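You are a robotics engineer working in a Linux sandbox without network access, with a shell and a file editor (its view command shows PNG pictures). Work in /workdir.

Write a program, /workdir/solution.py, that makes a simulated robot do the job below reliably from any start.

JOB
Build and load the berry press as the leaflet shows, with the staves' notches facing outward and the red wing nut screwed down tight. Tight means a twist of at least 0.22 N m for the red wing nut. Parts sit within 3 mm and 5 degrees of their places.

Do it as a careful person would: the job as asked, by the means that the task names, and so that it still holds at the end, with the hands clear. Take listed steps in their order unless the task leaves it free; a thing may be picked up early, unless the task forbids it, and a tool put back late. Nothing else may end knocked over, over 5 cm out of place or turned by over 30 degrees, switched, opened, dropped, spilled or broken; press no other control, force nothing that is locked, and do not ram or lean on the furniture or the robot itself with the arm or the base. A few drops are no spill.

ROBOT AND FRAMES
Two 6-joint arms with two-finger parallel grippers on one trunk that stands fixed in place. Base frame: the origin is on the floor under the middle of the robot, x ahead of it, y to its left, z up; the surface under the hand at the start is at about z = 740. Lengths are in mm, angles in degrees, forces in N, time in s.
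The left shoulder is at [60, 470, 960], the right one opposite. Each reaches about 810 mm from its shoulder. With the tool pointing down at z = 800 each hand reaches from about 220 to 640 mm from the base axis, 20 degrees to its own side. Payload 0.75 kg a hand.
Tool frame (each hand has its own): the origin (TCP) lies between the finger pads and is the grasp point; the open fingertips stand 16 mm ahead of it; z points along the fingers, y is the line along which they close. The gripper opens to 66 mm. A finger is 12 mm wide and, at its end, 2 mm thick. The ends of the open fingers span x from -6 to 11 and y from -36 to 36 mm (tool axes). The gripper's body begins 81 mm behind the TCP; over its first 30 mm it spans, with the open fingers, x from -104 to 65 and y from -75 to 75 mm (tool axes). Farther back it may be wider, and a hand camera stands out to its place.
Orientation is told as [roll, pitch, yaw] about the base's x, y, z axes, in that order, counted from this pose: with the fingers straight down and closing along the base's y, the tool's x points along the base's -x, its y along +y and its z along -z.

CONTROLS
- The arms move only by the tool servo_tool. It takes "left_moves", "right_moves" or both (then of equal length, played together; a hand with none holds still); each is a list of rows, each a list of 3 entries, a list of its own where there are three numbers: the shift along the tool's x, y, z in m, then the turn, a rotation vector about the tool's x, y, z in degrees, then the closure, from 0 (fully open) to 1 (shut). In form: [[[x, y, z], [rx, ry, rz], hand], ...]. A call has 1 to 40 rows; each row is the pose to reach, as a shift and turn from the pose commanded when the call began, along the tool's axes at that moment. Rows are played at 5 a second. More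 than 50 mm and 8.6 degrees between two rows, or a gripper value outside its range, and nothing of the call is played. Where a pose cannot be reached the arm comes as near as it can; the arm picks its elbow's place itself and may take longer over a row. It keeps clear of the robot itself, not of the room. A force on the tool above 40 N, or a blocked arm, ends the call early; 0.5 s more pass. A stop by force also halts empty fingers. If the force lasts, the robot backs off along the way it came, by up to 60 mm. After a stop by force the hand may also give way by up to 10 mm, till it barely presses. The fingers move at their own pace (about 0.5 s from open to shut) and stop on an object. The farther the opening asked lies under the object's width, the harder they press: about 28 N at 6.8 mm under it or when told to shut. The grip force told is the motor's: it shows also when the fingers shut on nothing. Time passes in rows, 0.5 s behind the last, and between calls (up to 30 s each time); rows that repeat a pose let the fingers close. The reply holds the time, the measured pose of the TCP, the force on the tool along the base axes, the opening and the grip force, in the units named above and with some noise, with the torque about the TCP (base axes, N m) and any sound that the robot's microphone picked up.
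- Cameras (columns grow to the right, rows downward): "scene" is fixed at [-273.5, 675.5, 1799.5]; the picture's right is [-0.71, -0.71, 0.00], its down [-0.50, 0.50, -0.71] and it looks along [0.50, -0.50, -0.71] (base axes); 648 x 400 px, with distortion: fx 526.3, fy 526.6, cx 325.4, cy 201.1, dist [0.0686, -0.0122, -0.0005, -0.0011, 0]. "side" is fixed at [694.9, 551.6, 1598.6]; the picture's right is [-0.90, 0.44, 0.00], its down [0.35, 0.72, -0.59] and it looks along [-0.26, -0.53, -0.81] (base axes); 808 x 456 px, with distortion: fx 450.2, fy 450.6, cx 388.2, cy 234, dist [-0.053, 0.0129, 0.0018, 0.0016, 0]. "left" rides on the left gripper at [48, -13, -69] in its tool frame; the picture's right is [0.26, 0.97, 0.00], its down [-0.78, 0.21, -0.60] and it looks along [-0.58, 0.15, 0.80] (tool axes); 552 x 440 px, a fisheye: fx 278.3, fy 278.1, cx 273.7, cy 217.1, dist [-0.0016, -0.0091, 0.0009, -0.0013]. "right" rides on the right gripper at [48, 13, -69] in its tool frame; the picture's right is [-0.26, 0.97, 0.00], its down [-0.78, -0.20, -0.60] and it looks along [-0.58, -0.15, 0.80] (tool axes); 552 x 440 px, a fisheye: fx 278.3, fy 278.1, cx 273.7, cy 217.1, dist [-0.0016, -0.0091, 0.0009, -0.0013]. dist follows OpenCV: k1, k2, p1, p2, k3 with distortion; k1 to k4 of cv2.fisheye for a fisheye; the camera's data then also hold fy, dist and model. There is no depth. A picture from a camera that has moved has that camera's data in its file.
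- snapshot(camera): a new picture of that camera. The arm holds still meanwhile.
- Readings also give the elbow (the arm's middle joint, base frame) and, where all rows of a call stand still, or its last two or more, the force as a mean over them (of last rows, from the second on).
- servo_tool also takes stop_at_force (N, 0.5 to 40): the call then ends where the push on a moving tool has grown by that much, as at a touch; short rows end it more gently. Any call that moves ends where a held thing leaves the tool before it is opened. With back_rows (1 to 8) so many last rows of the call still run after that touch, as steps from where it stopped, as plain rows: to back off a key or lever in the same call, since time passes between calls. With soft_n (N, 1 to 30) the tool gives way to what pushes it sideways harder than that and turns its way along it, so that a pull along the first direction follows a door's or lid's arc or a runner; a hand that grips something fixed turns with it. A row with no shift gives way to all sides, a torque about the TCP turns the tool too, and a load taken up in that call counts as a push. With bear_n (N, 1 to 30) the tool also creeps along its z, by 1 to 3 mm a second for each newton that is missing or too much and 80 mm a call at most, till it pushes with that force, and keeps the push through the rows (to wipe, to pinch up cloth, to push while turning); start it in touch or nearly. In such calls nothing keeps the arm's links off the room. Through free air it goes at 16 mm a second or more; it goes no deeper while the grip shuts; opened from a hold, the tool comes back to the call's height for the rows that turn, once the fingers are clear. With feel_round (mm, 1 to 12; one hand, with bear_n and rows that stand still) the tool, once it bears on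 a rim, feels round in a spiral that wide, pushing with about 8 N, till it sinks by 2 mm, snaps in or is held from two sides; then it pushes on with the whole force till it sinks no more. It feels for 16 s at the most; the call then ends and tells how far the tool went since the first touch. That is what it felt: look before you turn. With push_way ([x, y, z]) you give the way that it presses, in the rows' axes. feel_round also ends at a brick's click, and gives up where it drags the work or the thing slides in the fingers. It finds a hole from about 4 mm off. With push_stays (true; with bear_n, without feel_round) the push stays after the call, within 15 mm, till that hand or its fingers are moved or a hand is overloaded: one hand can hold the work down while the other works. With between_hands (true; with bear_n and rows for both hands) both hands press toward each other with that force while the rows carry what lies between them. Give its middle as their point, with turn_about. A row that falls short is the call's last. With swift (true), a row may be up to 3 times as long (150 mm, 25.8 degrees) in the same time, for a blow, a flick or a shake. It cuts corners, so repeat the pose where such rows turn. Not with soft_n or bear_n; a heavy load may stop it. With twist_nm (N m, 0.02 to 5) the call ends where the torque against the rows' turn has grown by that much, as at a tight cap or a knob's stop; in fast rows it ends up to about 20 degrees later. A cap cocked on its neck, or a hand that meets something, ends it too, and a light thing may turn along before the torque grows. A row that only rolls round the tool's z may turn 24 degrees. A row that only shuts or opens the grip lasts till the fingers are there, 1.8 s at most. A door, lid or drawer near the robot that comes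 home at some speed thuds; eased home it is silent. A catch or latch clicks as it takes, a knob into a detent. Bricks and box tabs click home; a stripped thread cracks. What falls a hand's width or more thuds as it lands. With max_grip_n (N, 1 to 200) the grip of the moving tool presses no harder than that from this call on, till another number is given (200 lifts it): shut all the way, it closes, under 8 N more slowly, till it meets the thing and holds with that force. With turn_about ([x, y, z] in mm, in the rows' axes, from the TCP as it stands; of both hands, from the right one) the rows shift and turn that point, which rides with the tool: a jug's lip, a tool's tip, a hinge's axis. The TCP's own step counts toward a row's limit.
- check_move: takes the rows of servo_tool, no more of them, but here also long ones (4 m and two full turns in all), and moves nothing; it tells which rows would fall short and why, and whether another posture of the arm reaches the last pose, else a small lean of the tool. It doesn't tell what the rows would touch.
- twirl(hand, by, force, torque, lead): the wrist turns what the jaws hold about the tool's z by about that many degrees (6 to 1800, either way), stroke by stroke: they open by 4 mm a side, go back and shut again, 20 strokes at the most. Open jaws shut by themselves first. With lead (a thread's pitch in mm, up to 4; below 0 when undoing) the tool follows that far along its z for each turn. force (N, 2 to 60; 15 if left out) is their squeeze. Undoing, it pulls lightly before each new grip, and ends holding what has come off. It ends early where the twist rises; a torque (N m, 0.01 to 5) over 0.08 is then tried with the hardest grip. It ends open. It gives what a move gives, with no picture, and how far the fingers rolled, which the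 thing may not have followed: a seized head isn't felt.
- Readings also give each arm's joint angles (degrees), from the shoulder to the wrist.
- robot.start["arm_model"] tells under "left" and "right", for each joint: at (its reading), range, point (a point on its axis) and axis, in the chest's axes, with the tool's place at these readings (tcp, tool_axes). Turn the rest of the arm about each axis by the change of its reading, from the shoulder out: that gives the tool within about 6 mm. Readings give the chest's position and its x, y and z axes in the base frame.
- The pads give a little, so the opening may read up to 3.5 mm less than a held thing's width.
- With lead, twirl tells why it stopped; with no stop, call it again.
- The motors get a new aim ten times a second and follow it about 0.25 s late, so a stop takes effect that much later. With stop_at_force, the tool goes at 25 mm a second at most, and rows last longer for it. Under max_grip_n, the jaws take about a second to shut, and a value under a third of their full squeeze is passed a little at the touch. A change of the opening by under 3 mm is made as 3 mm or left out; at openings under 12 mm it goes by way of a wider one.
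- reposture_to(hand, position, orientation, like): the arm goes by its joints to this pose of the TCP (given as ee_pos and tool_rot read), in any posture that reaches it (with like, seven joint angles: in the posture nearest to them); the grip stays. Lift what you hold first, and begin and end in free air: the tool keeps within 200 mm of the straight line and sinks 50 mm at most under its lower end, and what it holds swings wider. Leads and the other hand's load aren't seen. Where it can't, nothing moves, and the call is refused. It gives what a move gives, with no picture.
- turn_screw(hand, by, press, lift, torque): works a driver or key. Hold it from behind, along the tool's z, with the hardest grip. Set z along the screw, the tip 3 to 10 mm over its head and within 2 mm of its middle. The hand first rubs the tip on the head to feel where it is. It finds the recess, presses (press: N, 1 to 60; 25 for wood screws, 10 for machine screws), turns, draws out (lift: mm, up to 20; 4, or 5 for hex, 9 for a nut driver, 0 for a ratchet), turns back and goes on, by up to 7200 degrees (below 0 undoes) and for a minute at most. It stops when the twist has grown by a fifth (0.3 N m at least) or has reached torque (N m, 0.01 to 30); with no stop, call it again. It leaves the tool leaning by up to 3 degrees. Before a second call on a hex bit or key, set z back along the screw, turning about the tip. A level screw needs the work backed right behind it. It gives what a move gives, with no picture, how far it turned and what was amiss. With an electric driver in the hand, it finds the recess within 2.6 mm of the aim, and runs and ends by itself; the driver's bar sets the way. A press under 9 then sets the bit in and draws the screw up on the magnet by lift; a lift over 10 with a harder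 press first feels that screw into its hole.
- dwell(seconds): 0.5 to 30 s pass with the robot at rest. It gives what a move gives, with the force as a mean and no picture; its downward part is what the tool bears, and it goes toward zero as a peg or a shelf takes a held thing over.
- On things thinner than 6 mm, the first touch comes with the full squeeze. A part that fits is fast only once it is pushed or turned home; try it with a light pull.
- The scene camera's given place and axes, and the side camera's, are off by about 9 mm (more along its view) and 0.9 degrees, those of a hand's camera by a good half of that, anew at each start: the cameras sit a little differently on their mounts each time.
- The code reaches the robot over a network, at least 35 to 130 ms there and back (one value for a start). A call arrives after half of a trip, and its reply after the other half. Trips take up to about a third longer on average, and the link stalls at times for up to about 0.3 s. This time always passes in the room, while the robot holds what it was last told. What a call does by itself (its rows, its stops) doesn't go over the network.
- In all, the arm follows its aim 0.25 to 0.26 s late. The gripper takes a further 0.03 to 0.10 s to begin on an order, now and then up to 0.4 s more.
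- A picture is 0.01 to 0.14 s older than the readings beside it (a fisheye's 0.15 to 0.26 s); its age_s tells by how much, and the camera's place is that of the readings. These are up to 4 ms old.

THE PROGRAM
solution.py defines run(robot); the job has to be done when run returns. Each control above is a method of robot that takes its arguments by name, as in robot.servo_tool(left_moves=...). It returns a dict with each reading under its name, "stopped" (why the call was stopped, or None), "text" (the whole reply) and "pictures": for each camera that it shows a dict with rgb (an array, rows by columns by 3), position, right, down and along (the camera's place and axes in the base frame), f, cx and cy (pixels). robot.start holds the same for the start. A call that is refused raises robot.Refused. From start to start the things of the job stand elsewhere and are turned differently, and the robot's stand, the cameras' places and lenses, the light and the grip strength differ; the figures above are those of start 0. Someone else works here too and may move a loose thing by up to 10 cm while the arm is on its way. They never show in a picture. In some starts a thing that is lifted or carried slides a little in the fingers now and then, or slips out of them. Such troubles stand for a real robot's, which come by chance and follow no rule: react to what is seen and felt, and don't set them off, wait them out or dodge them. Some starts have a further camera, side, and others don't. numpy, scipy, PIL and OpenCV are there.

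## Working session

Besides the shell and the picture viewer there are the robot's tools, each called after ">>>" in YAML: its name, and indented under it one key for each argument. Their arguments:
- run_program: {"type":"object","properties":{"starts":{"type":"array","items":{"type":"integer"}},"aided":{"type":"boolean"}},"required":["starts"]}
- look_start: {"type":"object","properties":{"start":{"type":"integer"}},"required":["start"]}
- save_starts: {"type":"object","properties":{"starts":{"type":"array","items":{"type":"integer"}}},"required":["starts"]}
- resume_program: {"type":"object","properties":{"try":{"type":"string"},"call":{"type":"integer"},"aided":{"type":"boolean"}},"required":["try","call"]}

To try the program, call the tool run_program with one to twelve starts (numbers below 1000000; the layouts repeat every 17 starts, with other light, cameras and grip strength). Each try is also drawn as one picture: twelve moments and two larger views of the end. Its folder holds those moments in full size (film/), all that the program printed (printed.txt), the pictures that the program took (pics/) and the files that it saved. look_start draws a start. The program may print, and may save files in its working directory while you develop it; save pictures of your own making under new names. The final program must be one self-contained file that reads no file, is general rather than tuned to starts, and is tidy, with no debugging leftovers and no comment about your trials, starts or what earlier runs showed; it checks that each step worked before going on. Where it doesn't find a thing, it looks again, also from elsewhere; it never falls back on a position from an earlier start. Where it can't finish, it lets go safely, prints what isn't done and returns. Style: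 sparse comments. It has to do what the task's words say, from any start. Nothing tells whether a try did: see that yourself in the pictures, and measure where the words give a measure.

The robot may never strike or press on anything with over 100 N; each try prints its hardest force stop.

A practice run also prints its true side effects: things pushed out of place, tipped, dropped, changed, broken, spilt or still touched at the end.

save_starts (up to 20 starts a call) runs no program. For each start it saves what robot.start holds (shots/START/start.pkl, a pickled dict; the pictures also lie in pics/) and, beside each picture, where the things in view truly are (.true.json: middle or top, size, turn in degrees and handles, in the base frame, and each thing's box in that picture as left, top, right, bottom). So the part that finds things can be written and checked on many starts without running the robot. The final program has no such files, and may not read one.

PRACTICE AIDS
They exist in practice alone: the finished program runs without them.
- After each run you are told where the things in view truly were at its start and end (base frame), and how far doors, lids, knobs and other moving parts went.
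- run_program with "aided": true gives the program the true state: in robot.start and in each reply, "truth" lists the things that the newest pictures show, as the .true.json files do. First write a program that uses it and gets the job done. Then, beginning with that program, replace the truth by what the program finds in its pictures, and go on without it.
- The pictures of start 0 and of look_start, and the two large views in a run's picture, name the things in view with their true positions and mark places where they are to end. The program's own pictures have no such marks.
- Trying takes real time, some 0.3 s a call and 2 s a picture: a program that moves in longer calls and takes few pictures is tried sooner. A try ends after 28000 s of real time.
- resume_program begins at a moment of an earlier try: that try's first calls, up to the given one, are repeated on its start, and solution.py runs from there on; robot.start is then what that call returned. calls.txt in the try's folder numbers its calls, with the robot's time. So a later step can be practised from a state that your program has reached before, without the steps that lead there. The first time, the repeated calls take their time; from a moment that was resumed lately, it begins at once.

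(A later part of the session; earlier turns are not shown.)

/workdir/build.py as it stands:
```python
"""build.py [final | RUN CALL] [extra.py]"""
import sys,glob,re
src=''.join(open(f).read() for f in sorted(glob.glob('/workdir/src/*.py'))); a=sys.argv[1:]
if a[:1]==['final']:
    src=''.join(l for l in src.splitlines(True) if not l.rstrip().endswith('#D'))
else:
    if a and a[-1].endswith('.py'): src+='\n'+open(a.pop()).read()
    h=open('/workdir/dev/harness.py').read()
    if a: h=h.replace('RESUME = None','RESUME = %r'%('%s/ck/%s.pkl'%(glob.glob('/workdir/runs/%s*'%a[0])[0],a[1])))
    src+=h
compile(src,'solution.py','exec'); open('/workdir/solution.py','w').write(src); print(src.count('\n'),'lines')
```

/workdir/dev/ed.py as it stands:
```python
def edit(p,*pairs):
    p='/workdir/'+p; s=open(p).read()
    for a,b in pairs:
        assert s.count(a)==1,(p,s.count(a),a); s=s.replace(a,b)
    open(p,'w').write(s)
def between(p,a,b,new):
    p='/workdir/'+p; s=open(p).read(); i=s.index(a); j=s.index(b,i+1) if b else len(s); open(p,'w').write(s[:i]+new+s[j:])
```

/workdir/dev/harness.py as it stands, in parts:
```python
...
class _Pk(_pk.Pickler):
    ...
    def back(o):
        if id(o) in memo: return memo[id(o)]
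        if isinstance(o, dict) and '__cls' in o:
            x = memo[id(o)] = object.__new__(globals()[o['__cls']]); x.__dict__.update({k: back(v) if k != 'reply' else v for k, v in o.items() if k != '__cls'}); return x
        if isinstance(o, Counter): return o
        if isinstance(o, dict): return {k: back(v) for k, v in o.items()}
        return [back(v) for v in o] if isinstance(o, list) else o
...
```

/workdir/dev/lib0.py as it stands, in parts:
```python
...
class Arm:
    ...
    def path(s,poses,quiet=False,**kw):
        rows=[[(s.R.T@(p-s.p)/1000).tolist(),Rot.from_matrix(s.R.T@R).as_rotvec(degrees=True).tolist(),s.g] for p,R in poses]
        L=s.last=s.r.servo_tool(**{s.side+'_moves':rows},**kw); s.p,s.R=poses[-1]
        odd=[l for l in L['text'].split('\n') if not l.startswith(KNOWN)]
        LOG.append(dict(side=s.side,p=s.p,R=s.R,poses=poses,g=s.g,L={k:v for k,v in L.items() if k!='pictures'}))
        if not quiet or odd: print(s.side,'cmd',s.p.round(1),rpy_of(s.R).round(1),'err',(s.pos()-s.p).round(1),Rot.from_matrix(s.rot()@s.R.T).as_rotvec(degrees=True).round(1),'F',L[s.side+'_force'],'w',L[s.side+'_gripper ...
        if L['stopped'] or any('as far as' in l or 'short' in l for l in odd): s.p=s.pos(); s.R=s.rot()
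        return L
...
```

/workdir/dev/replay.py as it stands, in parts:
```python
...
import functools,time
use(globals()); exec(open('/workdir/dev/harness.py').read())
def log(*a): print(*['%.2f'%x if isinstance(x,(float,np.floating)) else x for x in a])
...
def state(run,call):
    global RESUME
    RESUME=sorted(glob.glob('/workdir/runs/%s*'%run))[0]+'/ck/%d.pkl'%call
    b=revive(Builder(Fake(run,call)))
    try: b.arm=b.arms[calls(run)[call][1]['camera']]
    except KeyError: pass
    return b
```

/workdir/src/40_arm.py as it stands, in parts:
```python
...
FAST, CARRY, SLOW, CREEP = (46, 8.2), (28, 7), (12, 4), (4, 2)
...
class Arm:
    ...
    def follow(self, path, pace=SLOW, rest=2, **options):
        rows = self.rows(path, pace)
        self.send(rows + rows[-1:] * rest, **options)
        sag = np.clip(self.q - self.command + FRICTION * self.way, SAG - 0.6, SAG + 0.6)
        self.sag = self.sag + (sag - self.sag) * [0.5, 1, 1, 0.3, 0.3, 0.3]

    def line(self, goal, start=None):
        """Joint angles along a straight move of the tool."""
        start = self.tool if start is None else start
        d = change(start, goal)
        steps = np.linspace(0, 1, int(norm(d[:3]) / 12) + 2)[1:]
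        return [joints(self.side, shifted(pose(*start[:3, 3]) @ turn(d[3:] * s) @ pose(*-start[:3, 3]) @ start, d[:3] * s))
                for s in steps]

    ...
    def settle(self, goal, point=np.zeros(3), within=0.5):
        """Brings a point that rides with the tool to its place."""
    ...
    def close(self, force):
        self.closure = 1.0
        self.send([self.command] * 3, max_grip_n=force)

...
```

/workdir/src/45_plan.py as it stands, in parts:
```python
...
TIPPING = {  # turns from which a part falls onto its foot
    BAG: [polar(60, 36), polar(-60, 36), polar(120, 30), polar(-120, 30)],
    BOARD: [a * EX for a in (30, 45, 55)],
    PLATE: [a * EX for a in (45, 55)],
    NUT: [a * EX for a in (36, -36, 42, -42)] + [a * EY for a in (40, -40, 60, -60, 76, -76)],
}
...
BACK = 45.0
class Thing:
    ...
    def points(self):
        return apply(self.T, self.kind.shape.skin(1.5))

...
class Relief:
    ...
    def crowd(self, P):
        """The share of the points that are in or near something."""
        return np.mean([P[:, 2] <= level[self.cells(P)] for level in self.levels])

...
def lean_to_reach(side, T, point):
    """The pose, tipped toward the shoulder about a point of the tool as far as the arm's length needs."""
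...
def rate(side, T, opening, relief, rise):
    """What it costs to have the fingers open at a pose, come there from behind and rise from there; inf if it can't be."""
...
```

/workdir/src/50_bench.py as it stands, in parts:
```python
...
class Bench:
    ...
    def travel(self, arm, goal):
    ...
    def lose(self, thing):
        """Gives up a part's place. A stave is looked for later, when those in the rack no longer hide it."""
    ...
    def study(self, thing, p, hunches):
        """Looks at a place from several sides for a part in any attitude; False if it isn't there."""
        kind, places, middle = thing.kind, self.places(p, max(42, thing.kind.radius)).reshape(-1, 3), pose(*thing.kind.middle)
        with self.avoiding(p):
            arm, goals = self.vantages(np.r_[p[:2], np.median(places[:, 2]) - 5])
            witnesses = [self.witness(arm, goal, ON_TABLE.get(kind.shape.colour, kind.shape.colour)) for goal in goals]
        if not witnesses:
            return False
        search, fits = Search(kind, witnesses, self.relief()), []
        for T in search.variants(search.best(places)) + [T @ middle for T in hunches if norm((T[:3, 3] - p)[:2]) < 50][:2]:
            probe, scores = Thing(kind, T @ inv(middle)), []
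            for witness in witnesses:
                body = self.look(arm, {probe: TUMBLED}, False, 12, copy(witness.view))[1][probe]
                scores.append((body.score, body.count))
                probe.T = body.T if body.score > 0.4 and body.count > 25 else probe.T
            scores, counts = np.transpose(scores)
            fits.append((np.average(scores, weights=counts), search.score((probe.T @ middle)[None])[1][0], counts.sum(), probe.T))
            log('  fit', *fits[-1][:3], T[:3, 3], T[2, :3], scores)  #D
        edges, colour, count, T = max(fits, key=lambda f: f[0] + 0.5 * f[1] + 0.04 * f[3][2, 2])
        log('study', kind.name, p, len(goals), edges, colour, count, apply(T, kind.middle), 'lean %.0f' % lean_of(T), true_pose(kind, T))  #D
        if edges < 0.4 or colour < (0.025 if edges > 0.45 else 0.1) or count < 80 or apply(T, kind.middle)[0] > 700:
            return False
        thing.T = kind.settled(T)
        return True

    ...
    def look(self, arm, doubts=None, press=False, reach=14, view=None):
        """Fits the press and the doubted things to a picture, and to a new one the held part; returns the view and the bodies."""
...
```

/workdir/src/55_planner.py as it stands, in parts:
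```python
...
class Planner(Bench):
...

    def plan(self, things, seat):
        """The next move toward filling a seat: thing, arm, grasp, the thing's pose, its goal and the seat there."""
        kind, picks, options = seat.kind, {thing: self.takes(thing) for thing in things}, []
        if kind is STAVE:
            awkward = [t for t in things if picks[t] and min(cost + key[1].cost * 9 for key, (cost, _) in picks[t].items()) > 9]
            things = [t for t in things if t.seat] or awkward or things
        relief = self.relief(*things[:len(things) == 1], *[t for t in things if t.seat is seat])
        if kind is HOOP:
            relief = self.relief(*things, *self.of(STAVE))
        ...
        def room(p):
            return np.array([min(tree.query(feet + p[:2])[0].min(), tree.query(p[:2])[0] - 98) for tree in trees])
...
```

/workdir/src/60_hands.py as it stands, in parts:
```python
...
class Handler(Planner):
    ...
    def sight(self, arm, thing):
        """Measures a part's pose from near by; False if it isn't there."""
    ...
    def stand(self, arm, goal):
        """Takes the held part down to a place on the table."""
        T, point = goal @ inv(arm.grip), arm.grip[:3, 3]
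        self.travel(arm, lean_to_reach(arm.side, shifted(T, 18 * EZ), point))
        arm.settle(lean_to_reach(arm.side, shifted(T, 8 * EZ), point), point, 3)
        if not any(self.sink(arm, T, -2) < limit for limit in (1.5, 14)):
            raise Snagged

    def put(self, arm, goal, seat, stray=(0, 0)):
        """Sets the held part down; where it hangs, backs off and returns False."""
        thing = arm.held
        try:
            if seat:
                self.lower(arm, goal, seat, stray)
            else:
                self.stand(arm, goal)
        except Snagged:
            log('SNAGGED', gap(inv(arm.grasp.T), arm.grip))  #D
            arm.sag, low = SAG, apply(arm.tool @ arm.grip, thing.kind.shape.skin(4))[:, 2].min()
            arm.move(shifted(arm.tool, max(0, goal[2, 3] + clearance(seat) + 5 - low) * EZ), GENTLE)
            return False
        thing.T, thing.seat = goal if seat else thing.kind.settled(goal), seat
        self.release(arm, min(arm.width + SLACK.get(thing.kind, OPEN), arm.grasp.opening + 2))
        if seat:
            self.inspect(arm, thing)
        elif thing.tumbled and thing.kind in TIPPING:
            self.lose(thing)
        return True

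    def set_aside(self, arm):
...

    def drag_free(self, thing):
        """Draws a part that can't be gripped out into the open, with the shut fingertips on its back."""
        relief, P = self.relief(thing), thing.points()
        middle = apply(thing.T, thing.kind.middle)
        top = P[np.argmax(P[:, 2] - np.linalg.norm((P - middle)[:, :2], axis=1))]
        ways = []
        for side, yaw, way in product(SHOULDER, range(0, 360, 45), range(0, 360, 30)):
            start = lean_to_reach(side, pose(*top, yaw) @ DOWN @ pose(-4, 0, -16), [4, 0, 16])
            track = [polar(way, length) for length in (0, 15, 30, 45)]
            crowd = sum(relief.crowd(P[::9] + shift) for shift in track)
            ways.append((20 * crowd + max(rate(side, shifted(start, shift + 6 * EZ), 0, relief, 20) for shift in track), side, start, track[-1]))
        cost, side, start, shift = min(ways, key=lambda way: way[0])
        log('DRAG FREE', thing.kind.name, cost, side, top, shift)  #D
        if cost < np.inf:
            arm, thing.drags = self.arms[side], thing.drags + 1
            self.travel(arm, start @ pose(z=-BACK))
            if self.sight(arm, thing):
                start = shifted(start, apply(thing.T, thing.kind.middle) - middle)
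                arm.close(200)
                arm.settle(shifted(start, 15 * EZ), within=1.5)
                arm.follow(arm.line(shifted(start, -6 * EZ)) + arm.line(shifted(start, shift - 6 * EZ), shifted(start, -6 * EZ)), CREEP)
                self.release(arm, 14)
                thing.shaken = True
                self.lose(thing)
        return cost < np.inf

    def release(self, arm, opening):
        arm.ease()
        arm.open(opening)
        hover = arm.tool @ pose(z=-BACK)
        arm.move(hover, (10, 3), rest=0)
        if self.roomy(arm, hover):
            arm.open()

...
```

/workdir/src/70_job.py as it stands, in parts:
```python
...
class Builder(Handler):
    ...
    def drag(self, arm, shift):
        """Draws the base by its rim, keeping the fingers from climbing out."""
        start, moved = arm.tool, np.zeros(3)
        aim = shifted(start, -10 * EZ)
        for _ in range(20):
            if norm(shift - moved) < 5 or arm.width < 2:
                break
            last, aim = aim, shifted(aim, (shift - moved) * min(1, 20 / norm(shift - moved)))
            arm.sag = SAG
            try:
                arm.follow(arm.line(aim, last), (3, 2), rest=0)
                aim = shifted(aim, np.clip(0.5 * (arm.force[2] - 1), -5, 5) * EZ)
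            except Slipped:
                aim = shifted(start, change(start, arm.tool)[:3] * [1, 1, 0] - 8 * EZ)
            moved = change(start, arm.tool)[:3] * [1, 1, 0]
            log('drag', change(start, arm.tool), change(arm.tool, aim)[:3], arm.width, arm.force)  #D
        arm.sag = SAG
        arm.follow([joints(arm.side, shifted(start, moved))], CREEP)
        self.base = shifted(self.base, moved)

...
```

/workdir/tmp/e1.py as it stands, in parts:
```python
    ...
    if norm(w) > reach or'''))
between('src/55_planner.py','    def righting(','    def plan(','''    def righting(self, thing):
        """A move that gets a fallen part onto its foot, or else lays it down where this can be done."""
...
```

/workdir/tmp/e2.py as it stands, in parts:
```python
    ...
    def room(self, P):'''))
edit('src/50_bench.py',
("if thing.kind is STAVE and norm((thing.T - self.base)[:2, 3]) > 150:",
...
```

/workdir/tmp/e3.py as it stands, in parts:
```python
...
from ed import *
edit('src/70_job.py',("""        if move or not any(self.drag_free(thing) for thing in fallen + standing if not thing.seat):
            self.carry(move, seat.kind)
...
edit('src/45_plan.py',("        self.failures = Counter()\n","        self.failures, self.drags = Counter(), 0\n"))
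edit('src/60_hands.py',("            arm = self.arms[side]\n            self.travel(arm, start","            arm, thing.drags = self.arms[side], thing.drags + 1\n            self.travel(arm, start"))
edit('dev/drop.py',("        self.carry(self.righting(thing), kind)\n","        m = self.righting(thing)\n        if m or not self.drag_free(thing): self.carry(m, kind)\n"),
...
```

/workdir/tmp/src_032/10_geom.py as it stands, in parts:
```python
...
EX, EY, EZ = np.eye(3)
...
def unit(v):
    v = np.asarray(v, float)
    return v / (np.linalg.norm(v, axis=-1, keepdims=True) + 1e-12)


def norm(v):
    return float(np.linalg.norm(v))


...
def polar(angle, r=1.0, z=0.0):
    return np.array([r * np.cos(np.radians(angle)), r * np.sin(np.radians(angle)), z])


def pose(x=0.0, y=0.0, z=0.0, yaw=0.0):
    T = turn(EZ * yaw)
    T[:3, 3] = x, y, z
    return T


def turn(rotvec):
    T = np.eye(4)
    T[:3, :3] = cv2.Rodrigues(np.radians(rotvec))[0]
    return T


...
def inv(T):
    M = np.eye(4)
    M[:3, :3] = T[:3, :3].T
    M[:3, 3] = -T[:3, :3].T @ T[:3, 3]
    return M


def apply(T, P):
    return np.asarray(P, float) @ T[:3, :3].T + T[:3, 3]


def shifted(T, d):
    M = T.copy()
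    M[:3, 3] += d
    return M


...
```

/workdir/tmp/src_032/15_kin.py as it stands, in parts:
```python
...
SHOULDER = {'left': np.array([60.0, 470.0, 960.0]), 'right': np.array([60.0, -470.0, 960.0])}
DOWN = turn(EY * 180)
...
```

```bash
cd /workdir && cat > tmp/e4.py <<'EOF'
import sys; sys.path.insert(0,'/workdir/dev')
from ed import *
edit('src/70_job.py',("if norm(shift - moved) < 5 or arm.width < 2:","if (shift - moved) @ unit(shift) < 5 or arm.width < 2:"))
edit('src/50_bench.py',("if edges < 0.4 or colour < (0.025 if edges > 0.45 else 0.1) or count","if edges < 0.4 or colour < max(0.025, 0.52 - edges) or count"))
edit('src/60_hands.py',
("""        T, point = goal @ inv(arm.grip), arm.grip[:3, 3]
        self.travel(arm, lean_to_reach(arm.side, shifted(T, 18 * EZ), point))
""","""        self.travel(arm, lean_to_reach(arm.side, shifted(goal @ inv(arm.grip), 18 * EZ), arm.grip[:3, 3]))
        self.look(arm)
        T, point = goal @ inv(arm.grip), arm.grip[:3, 3]
"""),
("""        elif thing.tumbled and thing.kind in TIPPING:
            self.lose(thing)
""","""        elif thing.tumbled and thing.kind in TIPPING:
            thing.shaken = True
            self.lose(thing)
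"""))
between('src/60_hands.py','    def drag_free(','    def release(','''    def drag_free(self, thing):
        """Draws a part that can't be gripped out into the open, with the shut fingertips on its back."""
        move = self.dragging(thing)
        if move:
            arm, touch, shift = move
            middle, thing.drags = apply(thing.T, thing.kind.middle), thing.drags + 1
            self.travel(arm, touch @ pose(z=-BACK))
            if self.sight(arm, thing):
                press = shifted(touch, apply(thing.T, thing.kind.middle) - middle - 6 * EZ)
                arm.close(200)
                arm.settle(shifted(press, 20 * EZ), within=1.5)
                arm.follow(arm.line(press) + arm.line(shifted(press, shift), press), CREEP)
                self.release(arm, 14)
                thing.shaken = True
                self.lose(thing)
        return move

''')
edit('src/55_planner.py',('''    def plan(self, things, seat):''','''    def dragging(self, thing):
        """The arm, the tool's pose on a part's back and the shift that get it the most room."""
        relief, P, middle = self.relief(thing), thing.points(), apply(thing.T, thing.kind.middle)
        tracks = [[polar(way, length) for length in (0, 15, 30, 45)] for way in range(0, 360, 30)]
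        crowds = [sum(relief.crowd(P[::9] + shift) for shift in track) for track in tracks]
        sites = [middle] + [middle + polar(a, 0.6 * thing.kind.radius) for a in range(0, 360, 45)]
        tops = [P[np.argmax(P[:, 2] - np.linalg.norm((P - site)[:, :2], axis=1))] for site in sites]
        options = []
        for side, top, yaw, tilt in product(SHOULDER, tops, range(0, 360, 45), (0, 25, -25)):
            touch = pose(*top, yaw) @ turn(EY * tilt) @ DOWN @ pose(-4, 0, -16)
            for i in np.argsort(crowds)[:3]:
                cost = max(rate(side, shifted(touch, shift + 6 * EZ), 0, relief, 20) for shift in tracks[i])
                options.append((cost + 20 * crowds[i] + norm(top - middle) / 5, self.arms[side], touch, tracks[i][-1]))
        best = min(options, key=lambda o: o[0])
        log('DRAG FREE', thing.kind.name, best[0], best[2][:3, 3] - middle, best[3])  #D
        return best[1:] if best[0] < np.inf else None

    def plan(self, things, seat):'''))
EOF
python3 tmp/e4.py && python3 build.py && python3 dev/names.py; cd dev; cat > /workdir/tmp/t.py <<'EOF'
import sys; sys.path.insert(0,'/workdir/dev')
from replay import *
for run,c in (('033_start110',654),('032_start108',623)):
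    b=state(run,c)
    for t in b.things:
        if t.tumbled:
            t0=time.time(); m=b.dragging(t); print(t.kind.name,apply(t.T,t.kind.middle),b.base[:3,3],time.time()-t0)
EOF
python3 /workdir/tmp/t.py
```

```text
2503 lines
undefined ['.__dict__', '.passed']
unused ['persistent_id', 'persistent_load', 'reducer_override']
DRAG FREE stave 24.32 [ 9.2 23.7 18.8] [ 39.  -22.5   0. ]
stave [516.8 232.9 748.2] [440.9 159.6 740. ] 4.825649976730347
DRAG FREE half board 8.93 [12.3  6.2 40.5] [-22.5 -39.    0. ]
half board [ 572.8 -173.7  758.7] [377.6  94.9 740. ] 1.9345417022705078
```

```bash
cd /workdir && cp -r src tmp/src_034 && python3 build.py && cat dev/dg.py
```

```text
2503 lines
"""dg.py RUN : digest of events per start"""
import sys,glob,re,os
for d in sorted(glob.glob('/workdir/runs/%s*'%sys.argv[1])):
    if not os.path.exists(d+'/log.txt'): continue
    ev=[]; k=''; n=0
    for l in open(d+'/log.txt'):
        m=re.match(r'\[(\d+) \d+\] (.*)',l)
        if not m: continue
        c,t=m[1],re.sub(r' +',' ',m[2])
        if t.startswith('plan'): k=re.match(r'plan (.*?) \d',t)[1].split()[-1]
        e=None
        if t.startswith('SNAGGED'): e='snag'
        elif t.startswith('RECOVER'): e='DROP' if 'dropped' in t else 'recover'
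        elif t.startswith('LOST'): e='LOST-'+re.match(r'LOST (.*?) \[',t)[1].split()[-1]
        elif t.startswith('STOPPED') and 'torque' not in t: e='STOP('+('force' if 'force' in t else 'left' if 'left the' in t else t[20:50])+')'
        elif t.startswith('SHORT'): e='short'
        elif 'TRIES' in t: e='tries%s(%s)'%(re.search(r'TRIES (\d+)',t)[1],t.split()[1])
        elif 'AMISS' in t: e='amiss'
        elif t.startswith('NO FREE'): e='noroute'
        elif t.startswith('REFUSED'): e='REFUSED'
        elif t.startswith('RIGHT'): e='RIGHT'
        elif t.startswith('gripped again'): e='regrip'
        elif t.startswith('stroke'): n+=1; last=t
        elif t.startswith('END'): e='real'+t.split()[-1]; k=''
        if e: ev.append('%s:%s@%s'%(k,e,c))
    p=[l.strip() for l in open(d+'/printed.txt') if 'Not fin' in l or 'Error' in l]
    print(os.path.basename(d)[4:],'strokes',n,' '.join(ev),p or '')
```

>>> run_program:
  starts: [80,81,82,83,84,85,86,87,88,89]

```text
start 80: the program ran to its end; ended at 1302 s after 756 calls; force stops 0; side effects: none; picture: runs/034_start80/film.png
truly, at the start (base frame, mm): press base middle [397.0, 32.0, 848.0], turned -86.0 degrees; oak stave middle [498.0, 373.0, 795.0], turned -81.0 degrees; oak stave middle [505.0, 330.0, 795.0], turned -81.0 degrees; oak stave middle [511.0, 286.0, 795.0], turned -81.0 degrees; oak stave middle [518.0, 242.0, 795.0], turned -81.0 degrees; oak stave middle [525.0, 199.0, 795.0], turned -81.0 degrees; oak stave middle [558.0, 382.0, 795.0], turned -81.0 degrees; oak stave middle [564.0, 338.0, 795.0], turned -81.0 degrees; oak stave middle [571.0, 295.0, 795.0], turned -81.0 degrees; oak stave middle [577.0, 251.0, 795.0], turned -81.0 degrees; oak stave middle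 [584.0, 208.0, 795.0], turned -81.0 degrees; green hoop middle [337.0, 300.0, 748.0], turned -106.0 degrees; pulp bag middle [355.0, -167.0, 775.0], turned -91.0 degrees; half board middle [242.0, -337.0, 760.0], turned -81.0 degrees; press block middle [229.0, -29.0, 758.0], turned 172.0 degrees; pulp bag middle [285.0, -166.0, 775.0], turned 89.0 degrees
truly, at the end (base frame, mm): press base middle [354.0, 84.0, 848.0], turned -86.0 degrees; oak stave middle [426.0, 89.0, 837.0], turned 94.0 degrees; oak stave middle [411.0, 125.0, 837.0], turned 131.0 degrees; oak stave middle [348.0, 23.0, 837.0], turned -13.0 degrees; oak stave middle [417.0, 51.0, 837.0], turned 58.0 degrees; oak stave middle [315.0, 44.0, 837.0], turned -50.0 degrees; oak stave middle [300.0, 79.0, 837.0], turned -85.0 degrees; oak stave middle [378.0, 146.0, 837.0], turned 168.0 degrees; oak stave middle [309.0, 117.0, 837.0], turned -121.0 degrees; oak stave middle [338.0, 143.0, 837.0], turned -158.0 degrees; oak stave middle [387.0, 26.0, 837.0], turned 23.0 degrees; green hoop middle [363.0, 85.0, 875.0], turned -86.0 degrees; pulp bag middle [334.0, 81.0, 821.0], turned 94.0 degrees; half board middle [335.0, 82.0, 872.0], turned 95.0 degrees; press block middle [364.0, 59.0, 884.0], turned -86.0 degrees; pulp bag middle [391.0, 86.0, 821.0], turned -86.0 degrees
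The press is built and screwed down.

start 81: the program ran to its end; ended at 1507 s after 923 calls; force stops 0; side effects: none; picture: runs/034_start81/film.png
truly, at the start (base frame, mm): press base middle [554.0, 104.0, 848.0], turned -7.0 degrees; oak stave middle [488.0, 451.0, 795.0], turned -81.0 degrees; oak stave middle [495.0, 408.0, 795.0], turned -81.0 degrees; oak stave middle [502.0, 364.0, 795.0], turned -81.0 degrees; oak stave middle [509.0, 321.0, 795.0], turned -81.0 degrees; oak stave middle [516.0, 277.0, 795.0], turned -81.0 degrees; oak stave middle [547.0, 461.0, 795.0], turned -81.0 degrees; oak stave middle [554.0, 417.0, 795.0], turned -81.0 degrees; oak stave middle [561.0, 374.0, 795.0], turned -81.0 degrees; oak stave middle [568.0, 330.0, 795.0], turned -81.0 degrees; oak stave middle [575.0, 287.0, 795.0], turned -81.0 degrees; green hoop middle [345.0, 379.0, 748.0], turned -100.0 degrees; pulp bag middle [419.0, -144.0, 775.0], turned -109.0 degrees; half board middle [413.0, -291.0, 760.0], turned -10.0 degrees; press block middle [362.0, 94.0, 758.0], turned -40.0 degrees; pulp bag middle [353.0, -121.0, 775.0], turned 71.0 degrees
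truly, at the end (base frame, mm): press base middle [402.0, 164.0, 848.0], turned -3.0 degrees; oak stave middle [464.0, 188.0, 837.0], turned 103.0 degrees; oak stave middle [407.0, 235.0, 837.0], turned 177.0 degrees; oak stave middle [344.0, 195.0, 837.0], turned -111.0 degrees; oak stave middle [363.0, 124.0, 837.0], turned -40.0 degrees; oak stave middle [437.0, 120.0, 837.0], turned 32.0 degrees; oak stave middle [461.0, 149.0, 837.0], turned 68.0 degrees; oak stave middle [444.0, 221.0, 837.0], turned 140.0 degrees; oak stave middle [369.0, 225.0, 837.0], turned -146.0 degrees; oak stave middle [342.0, 156.0, 837.0], turned -77.0 degrees; oak stave middle [400.0, 110.0, 837.0], turned -3.0 degrees; green hoop middle [402.0, 174.0, 875.0], turned 178.0 degrees; half board middle [405.0, 202.0, 872.0], turned -4.0 degrees; press block middle [428.0, 172.0, 884.0], turned -3.0 degrees; pulp bag middle [400.0, 144.0, 821.0], turned 177.0 degrees; half board middle [402.0, 145.0, 872.0], turned 177.0 degrees
The press is built and screwed down.

start 82: the program ran to its end; ended at 1673 s after 1025 calls; force stops 1, the hardest at 40 N; side effects: none; picture: runs/034_start82/film.png
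truly, at the start (base frame, mm): press base middle [401.0, 84.0, 848.0], turned -88.0 degrees; oak stave middle [481.0, 442.0, 795.0], turned -82.0 degrees; oak stave middle [488.0, 399.0, 795.0], turned -82.0 degrees; oak stave middle [494.0, 355.0, 795.0], turned -82.0 degrees; oak stave middle [500.0, 311.0, 795.0], turned -82.0 degrees; oak stave middle [506.0, 268.0, 795.0], turned -82.0 degrees; oak stave middle [541.0, 450.0, 795.0], turned -82.0 degrees; oak stave middle [547.0, 407.0, 795.0], turned -82.0 degrees; oak stave middle [553.0, 363.0, 795.0], turned -82.0 degrees; oak stave middle [559.0, 320.0, 795.0], turned -82.0 degrees; oak stave middle [565.0, 276.0, 795.0], turned -82.0 degrees; green hoop middle [324.0, 322.0, 748.0], turned -78.0 degrees; pulp bag middle [363.0, -147.0, 775.0], turned -87.0 degrees; half board middle [402.0, -283.0, 760.0], turned -159.0 degrees; press block middle [569.0, -48.0, 758.0], turned -19.0 degrees; pulp bag middle [293.0, -151.0, 775.0], turned 93.0 degrees
truly, at the end (base frame, mm): press base middle [303.0, 38.0, 848.0], turned -93.0 degrees; oak stave middle [329.0, -23.0, 837.0], turned 15.0 degrees; oak stave middle [333.0, 96.0, 838.0], turned 160.0 degrees; oak stave middle [262.0, 76.0, 837.0], turned -129.0 degrees; oak stave middle [260.0, 3.0, 837.0], turned -56.0 degrees; oak stave middle [361.0, -1.0, 837.0], turned 51.0 degrees; oak stave middle [375.0, 34.0, 837.0], turned 87.0 degrees; oak stave middle [365.0, 72.0, 837.0], turned 123.0 degrees; oak stave middle [295.0, 99.0, 837.0], turned -165.0 degrees; oak stave middle [249.0, 40.0, 837.0], turned -93.0 degrees; oak stave middle [290.0, -21.0, 837.0], turned -20.0 degrees; green hoop middle [312.0, 39.0, 875.0], turned 88.0 degrees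; pulp bag middle [282.0, 38.0, 821.0], turned 86.0 degrees; half board middle [341.0, 37.0, 872.0], turned -92.0 degrees; press block middle [314.0, 62.0, 884.0], turned 87.0 degrees; pulp bag middle [341.0, 37.0, 821.0], turned -92.0 degrees
The press is built and screwed down.

start 83: the program ran to its end; ended at 1475 s after 906 calls; force stops 0; side effects: none; picture: runs/034_start83/film.png
truly, at the start (base frame, mm): press base middle [403.0, 82.0, 848.0], turned -97.0 degrees; oak stave middle [558.0, 468.0, 795.0], turned -100.0 degrees; oak stave middle [551.0, 424.0, 795.0], turned -100.0 degrees; oak stave middle [543.0, 381.0, 795.0], turned -100.0 degrees; oak stave middle [536.0, 338.0, 795.0], turned -100.0 degrees; oak stave middle [529.0, 294.0, 795.0], turned -100.0 degrees; oak stave middle [617.0, 458.0, 795.0], turned -100.0 degrees; oak stave middle [610.0, 414.0, 795.0], turned -100.0 degrees; oak stave middle [603.0, 371.0, 795.0], turned -100.0 degrees; oak stave middle [595.0, 328.0, 795.0], turned -100.0 degrees; oak stave middle [588.0, 284.0, 795.0], turned -100.0 degrees; green hoop middle [348.0, 427.0, 748.0], turned -87.0 degrees; pulp bag middle [399.0, -123.0, 775.0], turned -93.0 degrees; half board middle [286.0, -281.0, 760.0], turned -82.0 degrees; press block middle [652.0, -106.0, 758.0], turned -173.0 degrees; pulp bag middle [329.0, -120.0, 775.0], turned 87.0 degrees
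truly, at the end (base frame, mm): press base middle [381.0, 101.0, 848.0], turned -98.0 degrees; oak stave middle [400.0, 37.0, 837.0], turned 10.0 degrees; oak stave middle [451.0, 91.0, 837.0], turned 82.0 degrees; oak stave middle [444.0, 129.0, 837.0], turned 118.0 degrees; oak stave middle [362.0, 43.0, 837.0], turned -25.0 degrees; oak stave middle [434.0, 56.0, 837.0], turned 47.0 degrees; oak stave middle [377.0, 162.0, 837.0], turned -170.0 degrees; oak stave middle [326.0, 107.0, 837.0], turned -98.0 degrees; oak stave middle [333.0, 69.0, 837.0], turned -62.0 degrees; oak stave middle [416.0, 156.0, 837.0], turned 154.0 degrees; oak stave middle [343.0, 142.0, 837.0], turned -134.0 degrees; green hoop middle [388.0, 99.0, 875.0], turned -97.0 degrees; pulp bag middle [418.0, 95.0, 821.0], turned -97.0 degrees; half board middle [361.0, 102.0, 872.0], turned 82.0 degrees; press block middle [392.0, 123.0, 884.0], turned -98.0 degrees; pulp bag middle [359.0, 104.0, 821.0], turned -98.0 degrees
The press is built and screwed down.

start 84: the program ran to its end; ended at 1317 s after 818 calls; force stops 1, the hardest at 40 N; side effects: none; picture: runs/034_start84/film.png
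truly, at the start (base frame, mm): press base middle [341.0, -31.0, 848.0], turned -89.0 degrees; oak stave middle [484.0, 341.0, 795.0], turned -122.0 degrees; oak stave middle [461.0, 304.0, 795.0], turned -122.0 degrees; oak stave middle [437.0, 266.0, 795.0], turned -122.0 degrees; oak stave middle [414.0, 229.0, 795.0], turned -122.0 degrees; oak stave middle [391.0, 191.0, 795.0], turned -122.0 degrees; oak stave middle [535.0, 310.0, 795.0], turned -122.0 degrees; oak stave middle [512.0, 272.0, 795.0], turned -122.0 degrees; oak stave middle [489.0, 235.0, 795.0], turned -122.0 degrees; oak stave middle [466.0, 197.0, 795.0], turned -122.0 degrees; oak stave middle [442.0, 160.0, 795.0], turned -122.0 degrees; green hoop middle [247.0, 248.0, 748.0], turned -104.0 degrees; pulp bag middle [299.0, -260.0, 775.0], turned -93.0 degrees; half board middle [238.0, -477.0, 760.0], turned -73.0 degrees; press block middle [443.0, -427.0, 758.0], turned 111.0 degrees; pulp bag middle [229.0, -256.0, 775.0], turned 87.0 degrees
truly, at the end (base frame, mm): press base middle [291.0, 41.0, 848.0], turned -88.0 degrees; oak stave middle [320.0, -18.0, 837.0], turned 20.0 degrees; oak stave middle [349.0, 79.0, 837.0], turned 128.0 degrees; oak stave middle [278.0, 101.0, 837.0], turned -161.0 degrees; oak stave middle [249.0, 3.0, 837.0], turned -52.0 degrees; oak stave middle [351.0, 6.0, 837.0], turned 54.0 degrees; oak stave middle [362.0, 43.0, 837.0], turned 92.0 degrees; oak stave middle [316.0, 102.0, 837.0], turned 164.0 degrees; oak stave middle [247.0, 77.0, 837.0], turned -124.0 degrees; oak stave middle [236.0, 40.0, 837.0], turned -88.0 degrees; oak stave middle [281.0, -19.0, 837.0], turned -16.0 degrees; green hoop middle [299.0, 41.0, 875.0], turned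 -89.0 degrees; pulp bag middle [327.0, 41.0, 821.0], turned -88.0 degrees; half board middle [326.0, 41.0, 872.0], turned -88.0 degrees; press block middle [300.0, 16.0, 884.0], turned 91.0 degrees; pulp bag middle [269.0, 40.0, 821.0], turned 91.0 degrees
The press is built and screwed down.

start 85: the program ran to its end; ended at 1303 s after 758 calls; force stops 0; side effects: none; picture: runs/034_start85/film.png
truly, at the start (base frame, mm): press base middle [372.0, 18.0, 848.0], turned -84.0 degrees; oak stave middle [458.0, 373.0, 795.0], turned -63.0 degrees; oak stave middle [479.0, 334.0, 795.0], turned -63.0 degrees; oak stave middle [499.0, 295.0, 795.0], turned -63.0 degrees; oak stave middle [519.0, 255.0, 795.0], turned -63.0 degrees; oak stave middle [539.0, 216.0, 795.0], turned -63.0 degrees; oak stave middle [512.0, 400.0, 795.0], turned -63.0 degrees; oak stave middle [532.0, 361.0, 795.0], turned -63.0 degrees; oak stave middle [552.0, 322.0, 795.0], turned -63.0 degrees; oak stave middle [572.0, 283.0, 795.0], turned -63.0 degrees; oak stave middle [592.0, 244.0, 795.0], turned -63.0 degrees; green hoop middle [291.0, 272.0, 748.0], turned -82.0 degrees; pulp bag middle [336.0, -188.0, 775.0], turned -89.0 degrees; half board middle [301.0, -461.0, 760.0], turned -73.0 degrees; press block middle [383.0, -319.0, 758.0], turned 79.0 degrees; pulp bag middle [266.0, -189.0, 775.0], turned 91.0 degrees
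truly, at the end (base frame, mm): press base middle [321.0, 66.0, 848.0], turned -84.0 degrees; oak stave middle [266.0, 60.0, 837.0], turned -84.0 degrees; oak stave middle [282.0, 24.0, 837.0], turned -47.0 degrees; oak stave middle [317.0, 6.0, 837.0], turned -11.0 degrees; oak stave middle [383.0, 36.0, 837.0], turned 60.0 degrees; oak stave middle [355.0, 10.0, 837.0], turned 23.0 degrees; oak stave middle [392.0, 74.0, 837.0], turned 96.0 degrees; oak stave middle [376.0, 110.0, 837.0], turned 132.0 degrees; oak stave middle [342.0, 129.0, 837.0], turned 168.0 degrees; oak stave middle [274.0, 98.0, 837.0], turned -119.0 degrees; oak stave middle [302.0, 124.0, 837.0], turned -155.0 degrees; green hoop middle [328.0, 68.0, 875.0], turned -83.0 degrees; pulp bag middle [299.0, 62.0, 821.0], turned 97.0 degrees; half board middle [301.0, 64.0, 872.0], turned 96.0 degrees; press block middle [331.0, 43.0, 884.0], turned -83.0 degrees; pulp bag middle [358.0, 70.0, 821.0], turned -84.0 degrees
The press is built and screwed down.

start 86: the program ran to its end; ended at 1712 s after 1066 calls; force stops 0; side effects: none; picture: runs/034_start86/film.png
truly, at the start (base frame, mm): press base middle [545.0, 54.0, 848.0], turned -100.0 degrees; oak stave middle [613.0, 442.0, 795.0], turned -110.0 degrees; oak stave middle [598.0, 400.0, 795.0], turned -110.0 degrees; oak stave middle [583.0, 359.0, 795.0], turned -110.0 degrees; oak stave middle [569.0, 317.0, 795.0], turned -110.0 degrees; oak stave middle [554.0, 276.0, 795.0], turned -110.0 degrees; oak stave middle [669.0, 421.0, 795.0], turned -110.0 degrees; oak stave middle [655.0, 380.0, 795.0], turned -110.0 degrees; oak stave middle [640.0, 339.0, 795.0], turned -110.0 degrees; oak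 stave middle [625.0, 297.0, 795.0], turned -110.0 degrees; oak stave middle [610.0, 256.0, 795.0], turned -110.0 degrees; green hoop middle [414.0, 346.0, 748.0], turned 104.0 degrees; pulp bag middle [446.0, -154.0, 775.0], turned -82.0 degrees; half board middle [366.0, -307.0, 760.0], turned -89.0 degrees; press block middle [603.0, -326.0, 758.0], turned 108.0 degrees; pulp bag middle [377.0, -164.0, 775.0], turned 98.0 degrees
truly, at the end (base frame, mm): press base middle [397.0, 136.0, 848.0], turned -99.0 degrees; oak stave middle [361.0, 179.0, 837.0], turned -135.0 degrees; oak stave middle [343.0, 144.0, 837.0], turned -99.0 degrees; oak stave middle [434.0, 190.0, 837.0], turned 154.0 degrees; oak stave middle [395.0, 197.0, 837.0], turned -171.0 degrees; oak stave middle [350.0, 106.0, 837.0], turned -63.0 degrees; oak stave middle [377.0, 79.0, 837.0], turned -27.0 degrees; oak stave middle [461.0, 163.0, 837.0], turned 117.0 degrees; oak stave middle [416.0, 73.0, 837.0], turned 9.0 degrees; oak stave middle [467.0, 124.0, 837.0], turned 81.0 degrees; oak stave middle [450.0, 90.0, 837.0], turned 45.0 degrees; green hoop middle [405.0, 136.0, 875.0], turned 81.0 degrees; pulp bag middle [377.0, 140.0, 821.0], turned 83.0 degrees; half board middle [432.0, 130.0, 872.0], turned -99.0 degrees; press block middle [409.0, 159.0, 884.0], turned -98.0 degrees; pulp bag middle [434.0, 128.0, 821.0], turned -99.0 degrees
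The press is built and screwed down.

start 87: the program ran to its end; ended at 1443 s after 898 calls; force stops 0; side effects: none; picture: runs/034_start87/film.png
truly, at the start (base frame, mm): press base middle [453.0, 164.0, 848.0], turned -84.0 degrees; oak stave middle [494.0, 549.0, 795.0], turned -91.0 degrees; oak stave middle [493.0, 505.0, 795.0], turned -91.0 degrees; oak stave middle [492.0, 461.0, 795.0], turned -91.0 degrees; oak stave middle [491.0, 417.0, 795.0], turned -91.0 degrees; oak stave middle [490.0, 373.0, 795.0], turned -91.0 degrees; oak stave middle [554.0, 548.0, 795.0], turned -91.0 degrees; oak stave middle [553.0, 504.0, 795.0], turned -91.0 degrees; oak stave middle [552.0, 460.0, 795.0], turned -91.0 degrees; oak stave middle [551.0, 416.0, 795.0], turned -91.0 degrees; oak stave middle [550.0, 372.0, 795.0], turned -91.0 degrees; green hoop middle [336.0, 445.0, 748.0], turned -89.0 degrees; pulp bag middle [336.0, -64.0, 775.0], turned -104.0 degrees; half board middle [371.0, -217.0, 760.0], turned -83.0 degrees; press block middle [484.0, 3.0, 758.0], turned 132.0 degrees; pulp bag middle [268.0, -47.0, 775.0], turned 76.0 degrees
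truly, at the end (base frame, mm): press base middle [439.0, 174.0, 848.0], turned -83.0 degrees; oak stave middle [474.0, 118.0, 837.0], turned 25.0 degrees; oak stave middle [494.0, 218.0, 837.0], turned 133.0 degrees; oak stave middle [421.0, 232.0, 837.0], turned -156.0 degrees; oak stave middle [401.0, 133.0, 837.0], turned -47.0 degrees; oak stave middle [502.0, 145.0, 837.0], turned 61.0 degrees; oak stave middle [510.0, 183.0, 837.0], turned 97.0 degrees; oak stave middle [459.0, 237.0, 837.0], turned 169.0 degrees; oak stave middle [392.0, 205.0, 837.0], turned -118.0 degrees; oak stave middle [385.0, 167.0, 837.0], turned -82.0 degrees; oak stave middle [435.0, 114.0, 837.0], turned -11.0 degrees; green hoop middle [448.0, 176.0, 875.0], turned -82.0 degrees; pulp bag middle [475.0, 178.0, 821.0], turned -83.0 degrees; half board middle [474.0, 179.0, 872.0], turned -83.0 degrees; press block middle [452.0, 151.0, 884.0], turned -82.0 degrees; pulp bag middle [417.0, 172.0, 821.0], turned 97.0 degrees
The press is built and screwed down.

start 88: the program ran to its end; ended at 1434 s after 853 calls; force stops 0; side effects: none; picture: runs/034_start88/film.png
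truly, at the start (base frame, mm): press base middle [378.0, -57.0, 848.0], turned -89.0 degrees; oak stave middle [531.0, 282.0, 795.0], turned -90.0 degrees; oak stave middle [531.0, 238.0, 795.0], turned -90.0 degrees; oak stave middle [531.0, 194.0, 795.0], turned -90.0 degrees; oak stave middle [531.0, 150.0, 795.0], turned -90.0 degrees; oak stave middle [531.0, 106.0, 795.0], turned -90.0 degrees; oak stave middle [591.0, 282.0, 795.0], turned -90.0 degrees; oak stave middle [591.0, 238.0, 795.0], turned -90.0 degrees; oak stave middle [591.0, 194.0, 795.0], turned -90.0 degrees; oak stave middle [591.0, 150.0, 795.0], turned -90.0 degrees; oak stave middle [591.0, 106.0, 795.0], turned -90.0 degrees; green hoop middle [372.0, 237.0, 748.0], turned -99.0 degrees; pulp bag middle [423.0, -265.0, 775.0], turned -85.0 degrees; half board middle [264.0, -538.0, 760.0], turned 87.0 degrees; press block middle [590.0, -11.0, 758.0], turned 23.0 degrees; pulp bag middle [353.0, -271.0, 775.0], turned 95.0 degrees
truly, at the end (base frame, mm): press base middle [308.0, 37.0, 848.0], turned -87.0 degrees; oak stave middle [339.0, -21.0, 837.0], turned 21.0 degrees; oak stave middle [369.0, 4.0, 837.0], turned 57.0 degrees; oak stave middle [294.0, 97.0, 837.0], turned -159.0 degrees; oak stave middle [300.0, -23.0, 837.0], turned -14.0 degrees; oak stave middle [267.0, -2.0, 837.0], turned -50.0 degrees; oak stave middle [379.0, 41.0, 837.0], turned 93.0 degrees; oak stave middle [365.0, 77.0, 837.0], turned 129.0 degrees; oak stave middle [254.0, 34.0, 837.0], turned -87.0 degrees; oak stave middle [333.0, 98.0, 837.0], turned 166.0 degrees; oak stave middle [264.0, 72.0, 837.0], turned -122.0 degrees; green hoop middle [316.0, 39.0, 875.0], turned -87.0 degrees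; pulp bag middle [286.0, 35.0, 821.0], turned 93.0 degrees; half board middle [264.0, -538.0, 760.0], turned 87.0 degrees; press block middle [590.0, -11.0, 758.0], turned 23.0 degrees; pulp bag middle [345.0, 39.0, 821.0], turned -87.0 degrees
Stopped: the half board was not found again
Not done: seating the hoop, seating the half board, seating the block, seating the plate, seating the wing nut, tightening the wing nut

start 89: the program ran to its end; ended at 1453 s after 869 calls; force stops 0; side effects: none; picture: runs/034_start89/film.png
truly, at the start (base frame, mm): press base middle [475.0, 123.0, 848.0], turned -82.0 degrees; oak stave middle [488.0, 487.0, 795.0], turned -75.0 degrees; oak stave middle [499.0, 445.0, 795.0], turned -75.0 degrees; oak stave middle [511.0, 402.0, 795.0], turned -75.0 degrees; oak stave middle [522.0, 360.0, 795.0], turned -75.0 degrees; oak stave middle [533.0, 317.0, 795.0], turned -75.0 degrees; oak stave middle [546.0, 503.0, 795.0], turned -75.0 degrees; oak stave middle [557.0, 460.0, 795.0], turned -75.0 degrees; oak stave middle [568.0, 418.0, 795.0], turned -75.0 degrees; oak stave middle [580.0, 375.0, 795.0], turned -75.0 degrees; oak stave middle [591.0, 333.0, 795.0], turned -75.0 degrees; green hoop middle [347.0, 362.0, 748.0], turned -93.0 degrees; pulp bag middle [401.0, -84.0, 775.0], turned -80.0 degrees; half board middle [383.0, -263.0, 760.0], turned 153.0 degrees; press block middle [551.0, -87.0, 758.0], turned 150.0 degrees; pulp bag middle [332.0, -97.0, 775.0], turned 100.0 degrees
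truly, at the end (base frame, mm): press base middle [420.0, 164.0, 848.0], turned -82.0 degrees; oak stave middle [474.0, 208.0, 837.0], turned 134.0 degrees; oak stave middle [401.0, 222.0, 837.0], turned -154.0 degrees; oak stave middle [366.0, 156.0, 837.0], turned -82.0 degrees; oak stave middle [417.0, 103.0, 837.0], turned -10.0 degrees; oak stave middle [484.0, 135.0, 837.0], turned 62.0 degrees; oak stave middle [491.0, 173.0, 837.0], turned 98.0 degrees; oak stave middle [439.0, 227.0, 837.0], turned 170.0 degrees; oak stave middle [373.0, 195.0, 837.0], turned -118.0 degrees; oak stave middle [383.0, 121.0, 837.0], turned -46.0 degrees; oak stave middle [455.0, 108.0, 837.0], turned 26.0 degrees; green hoop middle [428.0, 165.0, 875.0], turned -83.0 degrees; pulp bag middle [457.0, 169.0, 821.0], turned -81.0 degrees; half board middle [457.0, 167.0, 872.0], turned -82.0 degrees; press block middle [431.0, 139.0, 884.0], turned 98.0 degrees; pulp bag middle [400.0, 161.0, 821.0], turned 98.0 degrees
The press is built and screwed down.
```

```bash
cd /workdir; python3 dev/dg.py 034; grep -E "found half|sight half|LOST|search|study|plan half|move " runs/034_start88/log.txt | grep -vE "stave|bag" | tail -32 | cut -c1-200
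```

```text
start80 strokes 13 stave:noroute@316 stave:noroute@316 hoop:amiss@352 board:amiss@486 :real2336@756 
start81 strokes 14 bag:amiss@109 bag:amiss@158 bag:amiss@176 hoop:amiss@417 block:amiss@593 :real2627@923 
start82 strokes 13 :STOP(force)@88 bag:amiss@150 hoop:amiss@384 hoop:amiss@406 board:snag@430 board:snag@449 board:snag@491 board:snag@522 board:snag@555 board:snag@577 board:LOST-board@588 block:amiss@713 block:amiss@788 :real2990@1025 
start83 strokes 14 bag:STOP(left)@66 bag:DROP@66 bag:LOST-bag@70 bag:amiss@143 hoop:amiss@399 board:STOP(left)@427 board:DROP@427 board:LOST-board@431 board:STOP(left)@455 board:DROP@455 board:LOST-board@459 board:amiss@568 block:amiss@616 :real2640@906 
start84 strokes 13 :STOP(force)@55 stave:snag@289 stave:tries26(0.42)@356 hoop:amiss@382 hoop:amiss@406 :real2511@818 
start85 strokes 13 bag:snag@112 bag:amiss@132 hoop:amiss@363 hoop:amiss@388 :real2369@758 
start86 strokes 14 bag:amiss@103 bag:snag@134 bag:snag@161 bag:snag@176 hoop:amiss@558 hoop:amiss@582 hoop:amiss@726 hoop:amiss@748 :real2908@1066 
start87 strokes 14 bag:amiss@87 bag:amiss@107 hoop:amiss@397 block:amiss@641 :real2512@898 
start88 strokes 0 stave:LOST-stave@320 stave:STOP(left)@464 stave:DROP@464 hoop:amiss@548 hoop:amiss@572 hoop:amiss@593 hoop:amiss@614 board:LOST-board@617 :real2363@853 
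start89 strokes 14 hoop:amiss@361 plate:LOST-plate@604 :real2548@869 
[531 927] move left 25 lean 0 [375.7 238.1 740. ] [320.9  36.8 867.6] True
[548 953] move left 61 lean 0 [320.2  37.4 867.6] [320.9  36.8 867.6] True
[572 982] move left 61 lean 0 [320.2  39.1 867.6] [320.9  36.8 867.6] True
[593 1006] move left 61 lean 0 [320.8  38.9 867.6] [320.9  36.8 867.6] True
[614 1030] plan half board 0 cost 5.7 20 [77, 103]
[614 1030] move right 14 lean 24 [ 375.9 -431.3  740. ] [348.4  38.3 852. ] True
[617 1036] sight half board score 0.33 merit 0.04 [ 2.4  0.5  0.  -0.  -0.   2.2] [-0.3  1.  -0.3  0.1 -0.1 -0. ]
[617 1036] LOST half board [ 375.9 -431.3  740. ]
[619 1040] search
[623 1044] search
[633 1058] study half board [ 385.9 -439.3  746. ] 5 0.37 -0.32 1115.36 [ 378.7 -438.8  758. ] lean 3 
[642 1077] study half board [ 265.9 -547.3  786.8] 4 0.22 0.02 748.69 [ 236.7 -517.8  765.9] lean 8 
[652 1094] study half board [ 325.9 -433.3  746. ] 5 0.23 -0.10 949.00 [ 394.5 -443.5  771.4] lean 53 
[654 1101] search
[664 1114] study half board [ 233.9 -183.3  746. ] 5 0.32 -0.04 895.16 [ 216.2 -116.   755.7] lean 121 
[675 1134] study half board [ 431.9 -405.3  746. ] 5 0.22 -0.07 824.49 [ 388.3 -420.3  787.6] lean 74 
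[686 1154] study half board [ 431.9 -477.3  746. ] 5 0.21 -0.07 862.90 [ 382.7 -442.1  764.4] lean 106 
[699 1173] search
[707 1187] study half board [237.9 342.7 746. ] 4 0.22 -0.03 822.96 [236.6 285.9 771.7] lean 63 
[718 1206] study half board [231.9 282.7 746. ] 5 0.26 -0.05 896.99 [216.3 227.6 758.3] lean 118 
[728 1222] study half board [315.9 700.  746. ] 5 0.13 -0.04 774.24 [226.9 736.1 780.9] lean 98 
[741 1242] search
[751 1255] study half board [ 357.9 -383.3  746. ] 5 0.23 -0.13 925.68 [ 381.6 -433.6  755.5] lean 123 
[757 1274] study half board [231.9 402.7 746. ] 2 0.21 0.00 467.20 [219.9 354.6 760.1] lean 3 
[773 1294] search
[783 1309] study half board [543.9 108.7 764.8] 5 0.38 0.00 1031.66 [555.9 136.2 771.8] lean 70 
[794 1329] study half board [ 387.9 -497.3  746. ] 5 0.20 -0.10 921.19 [ 382.5 -438.9  759.1] lean 112 
[804 1347] study half board [ 399.9 -377.3  746. ] 5 0.20 -0.17 982.72 [ 384.2 -438.3  761. ] lean 109 
[820 1370] search
[830 1386] study half board [ 339.9 -473.3  746. ] 5 0.33 0.01 1036.98 [ 261.5 -560.5  774.5] lean 20 
[841 1407] study half board [225.9 210.7 746. ] 5 0.22 -0.08 928.67 [219.3 268.4 756.6] lean 123 
[852 1428] study half board [ 273.9 -605.3  746. ] 5 0.27 0.04 726.03 [ 250.7 -540.7  754. ] lean 134 
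```

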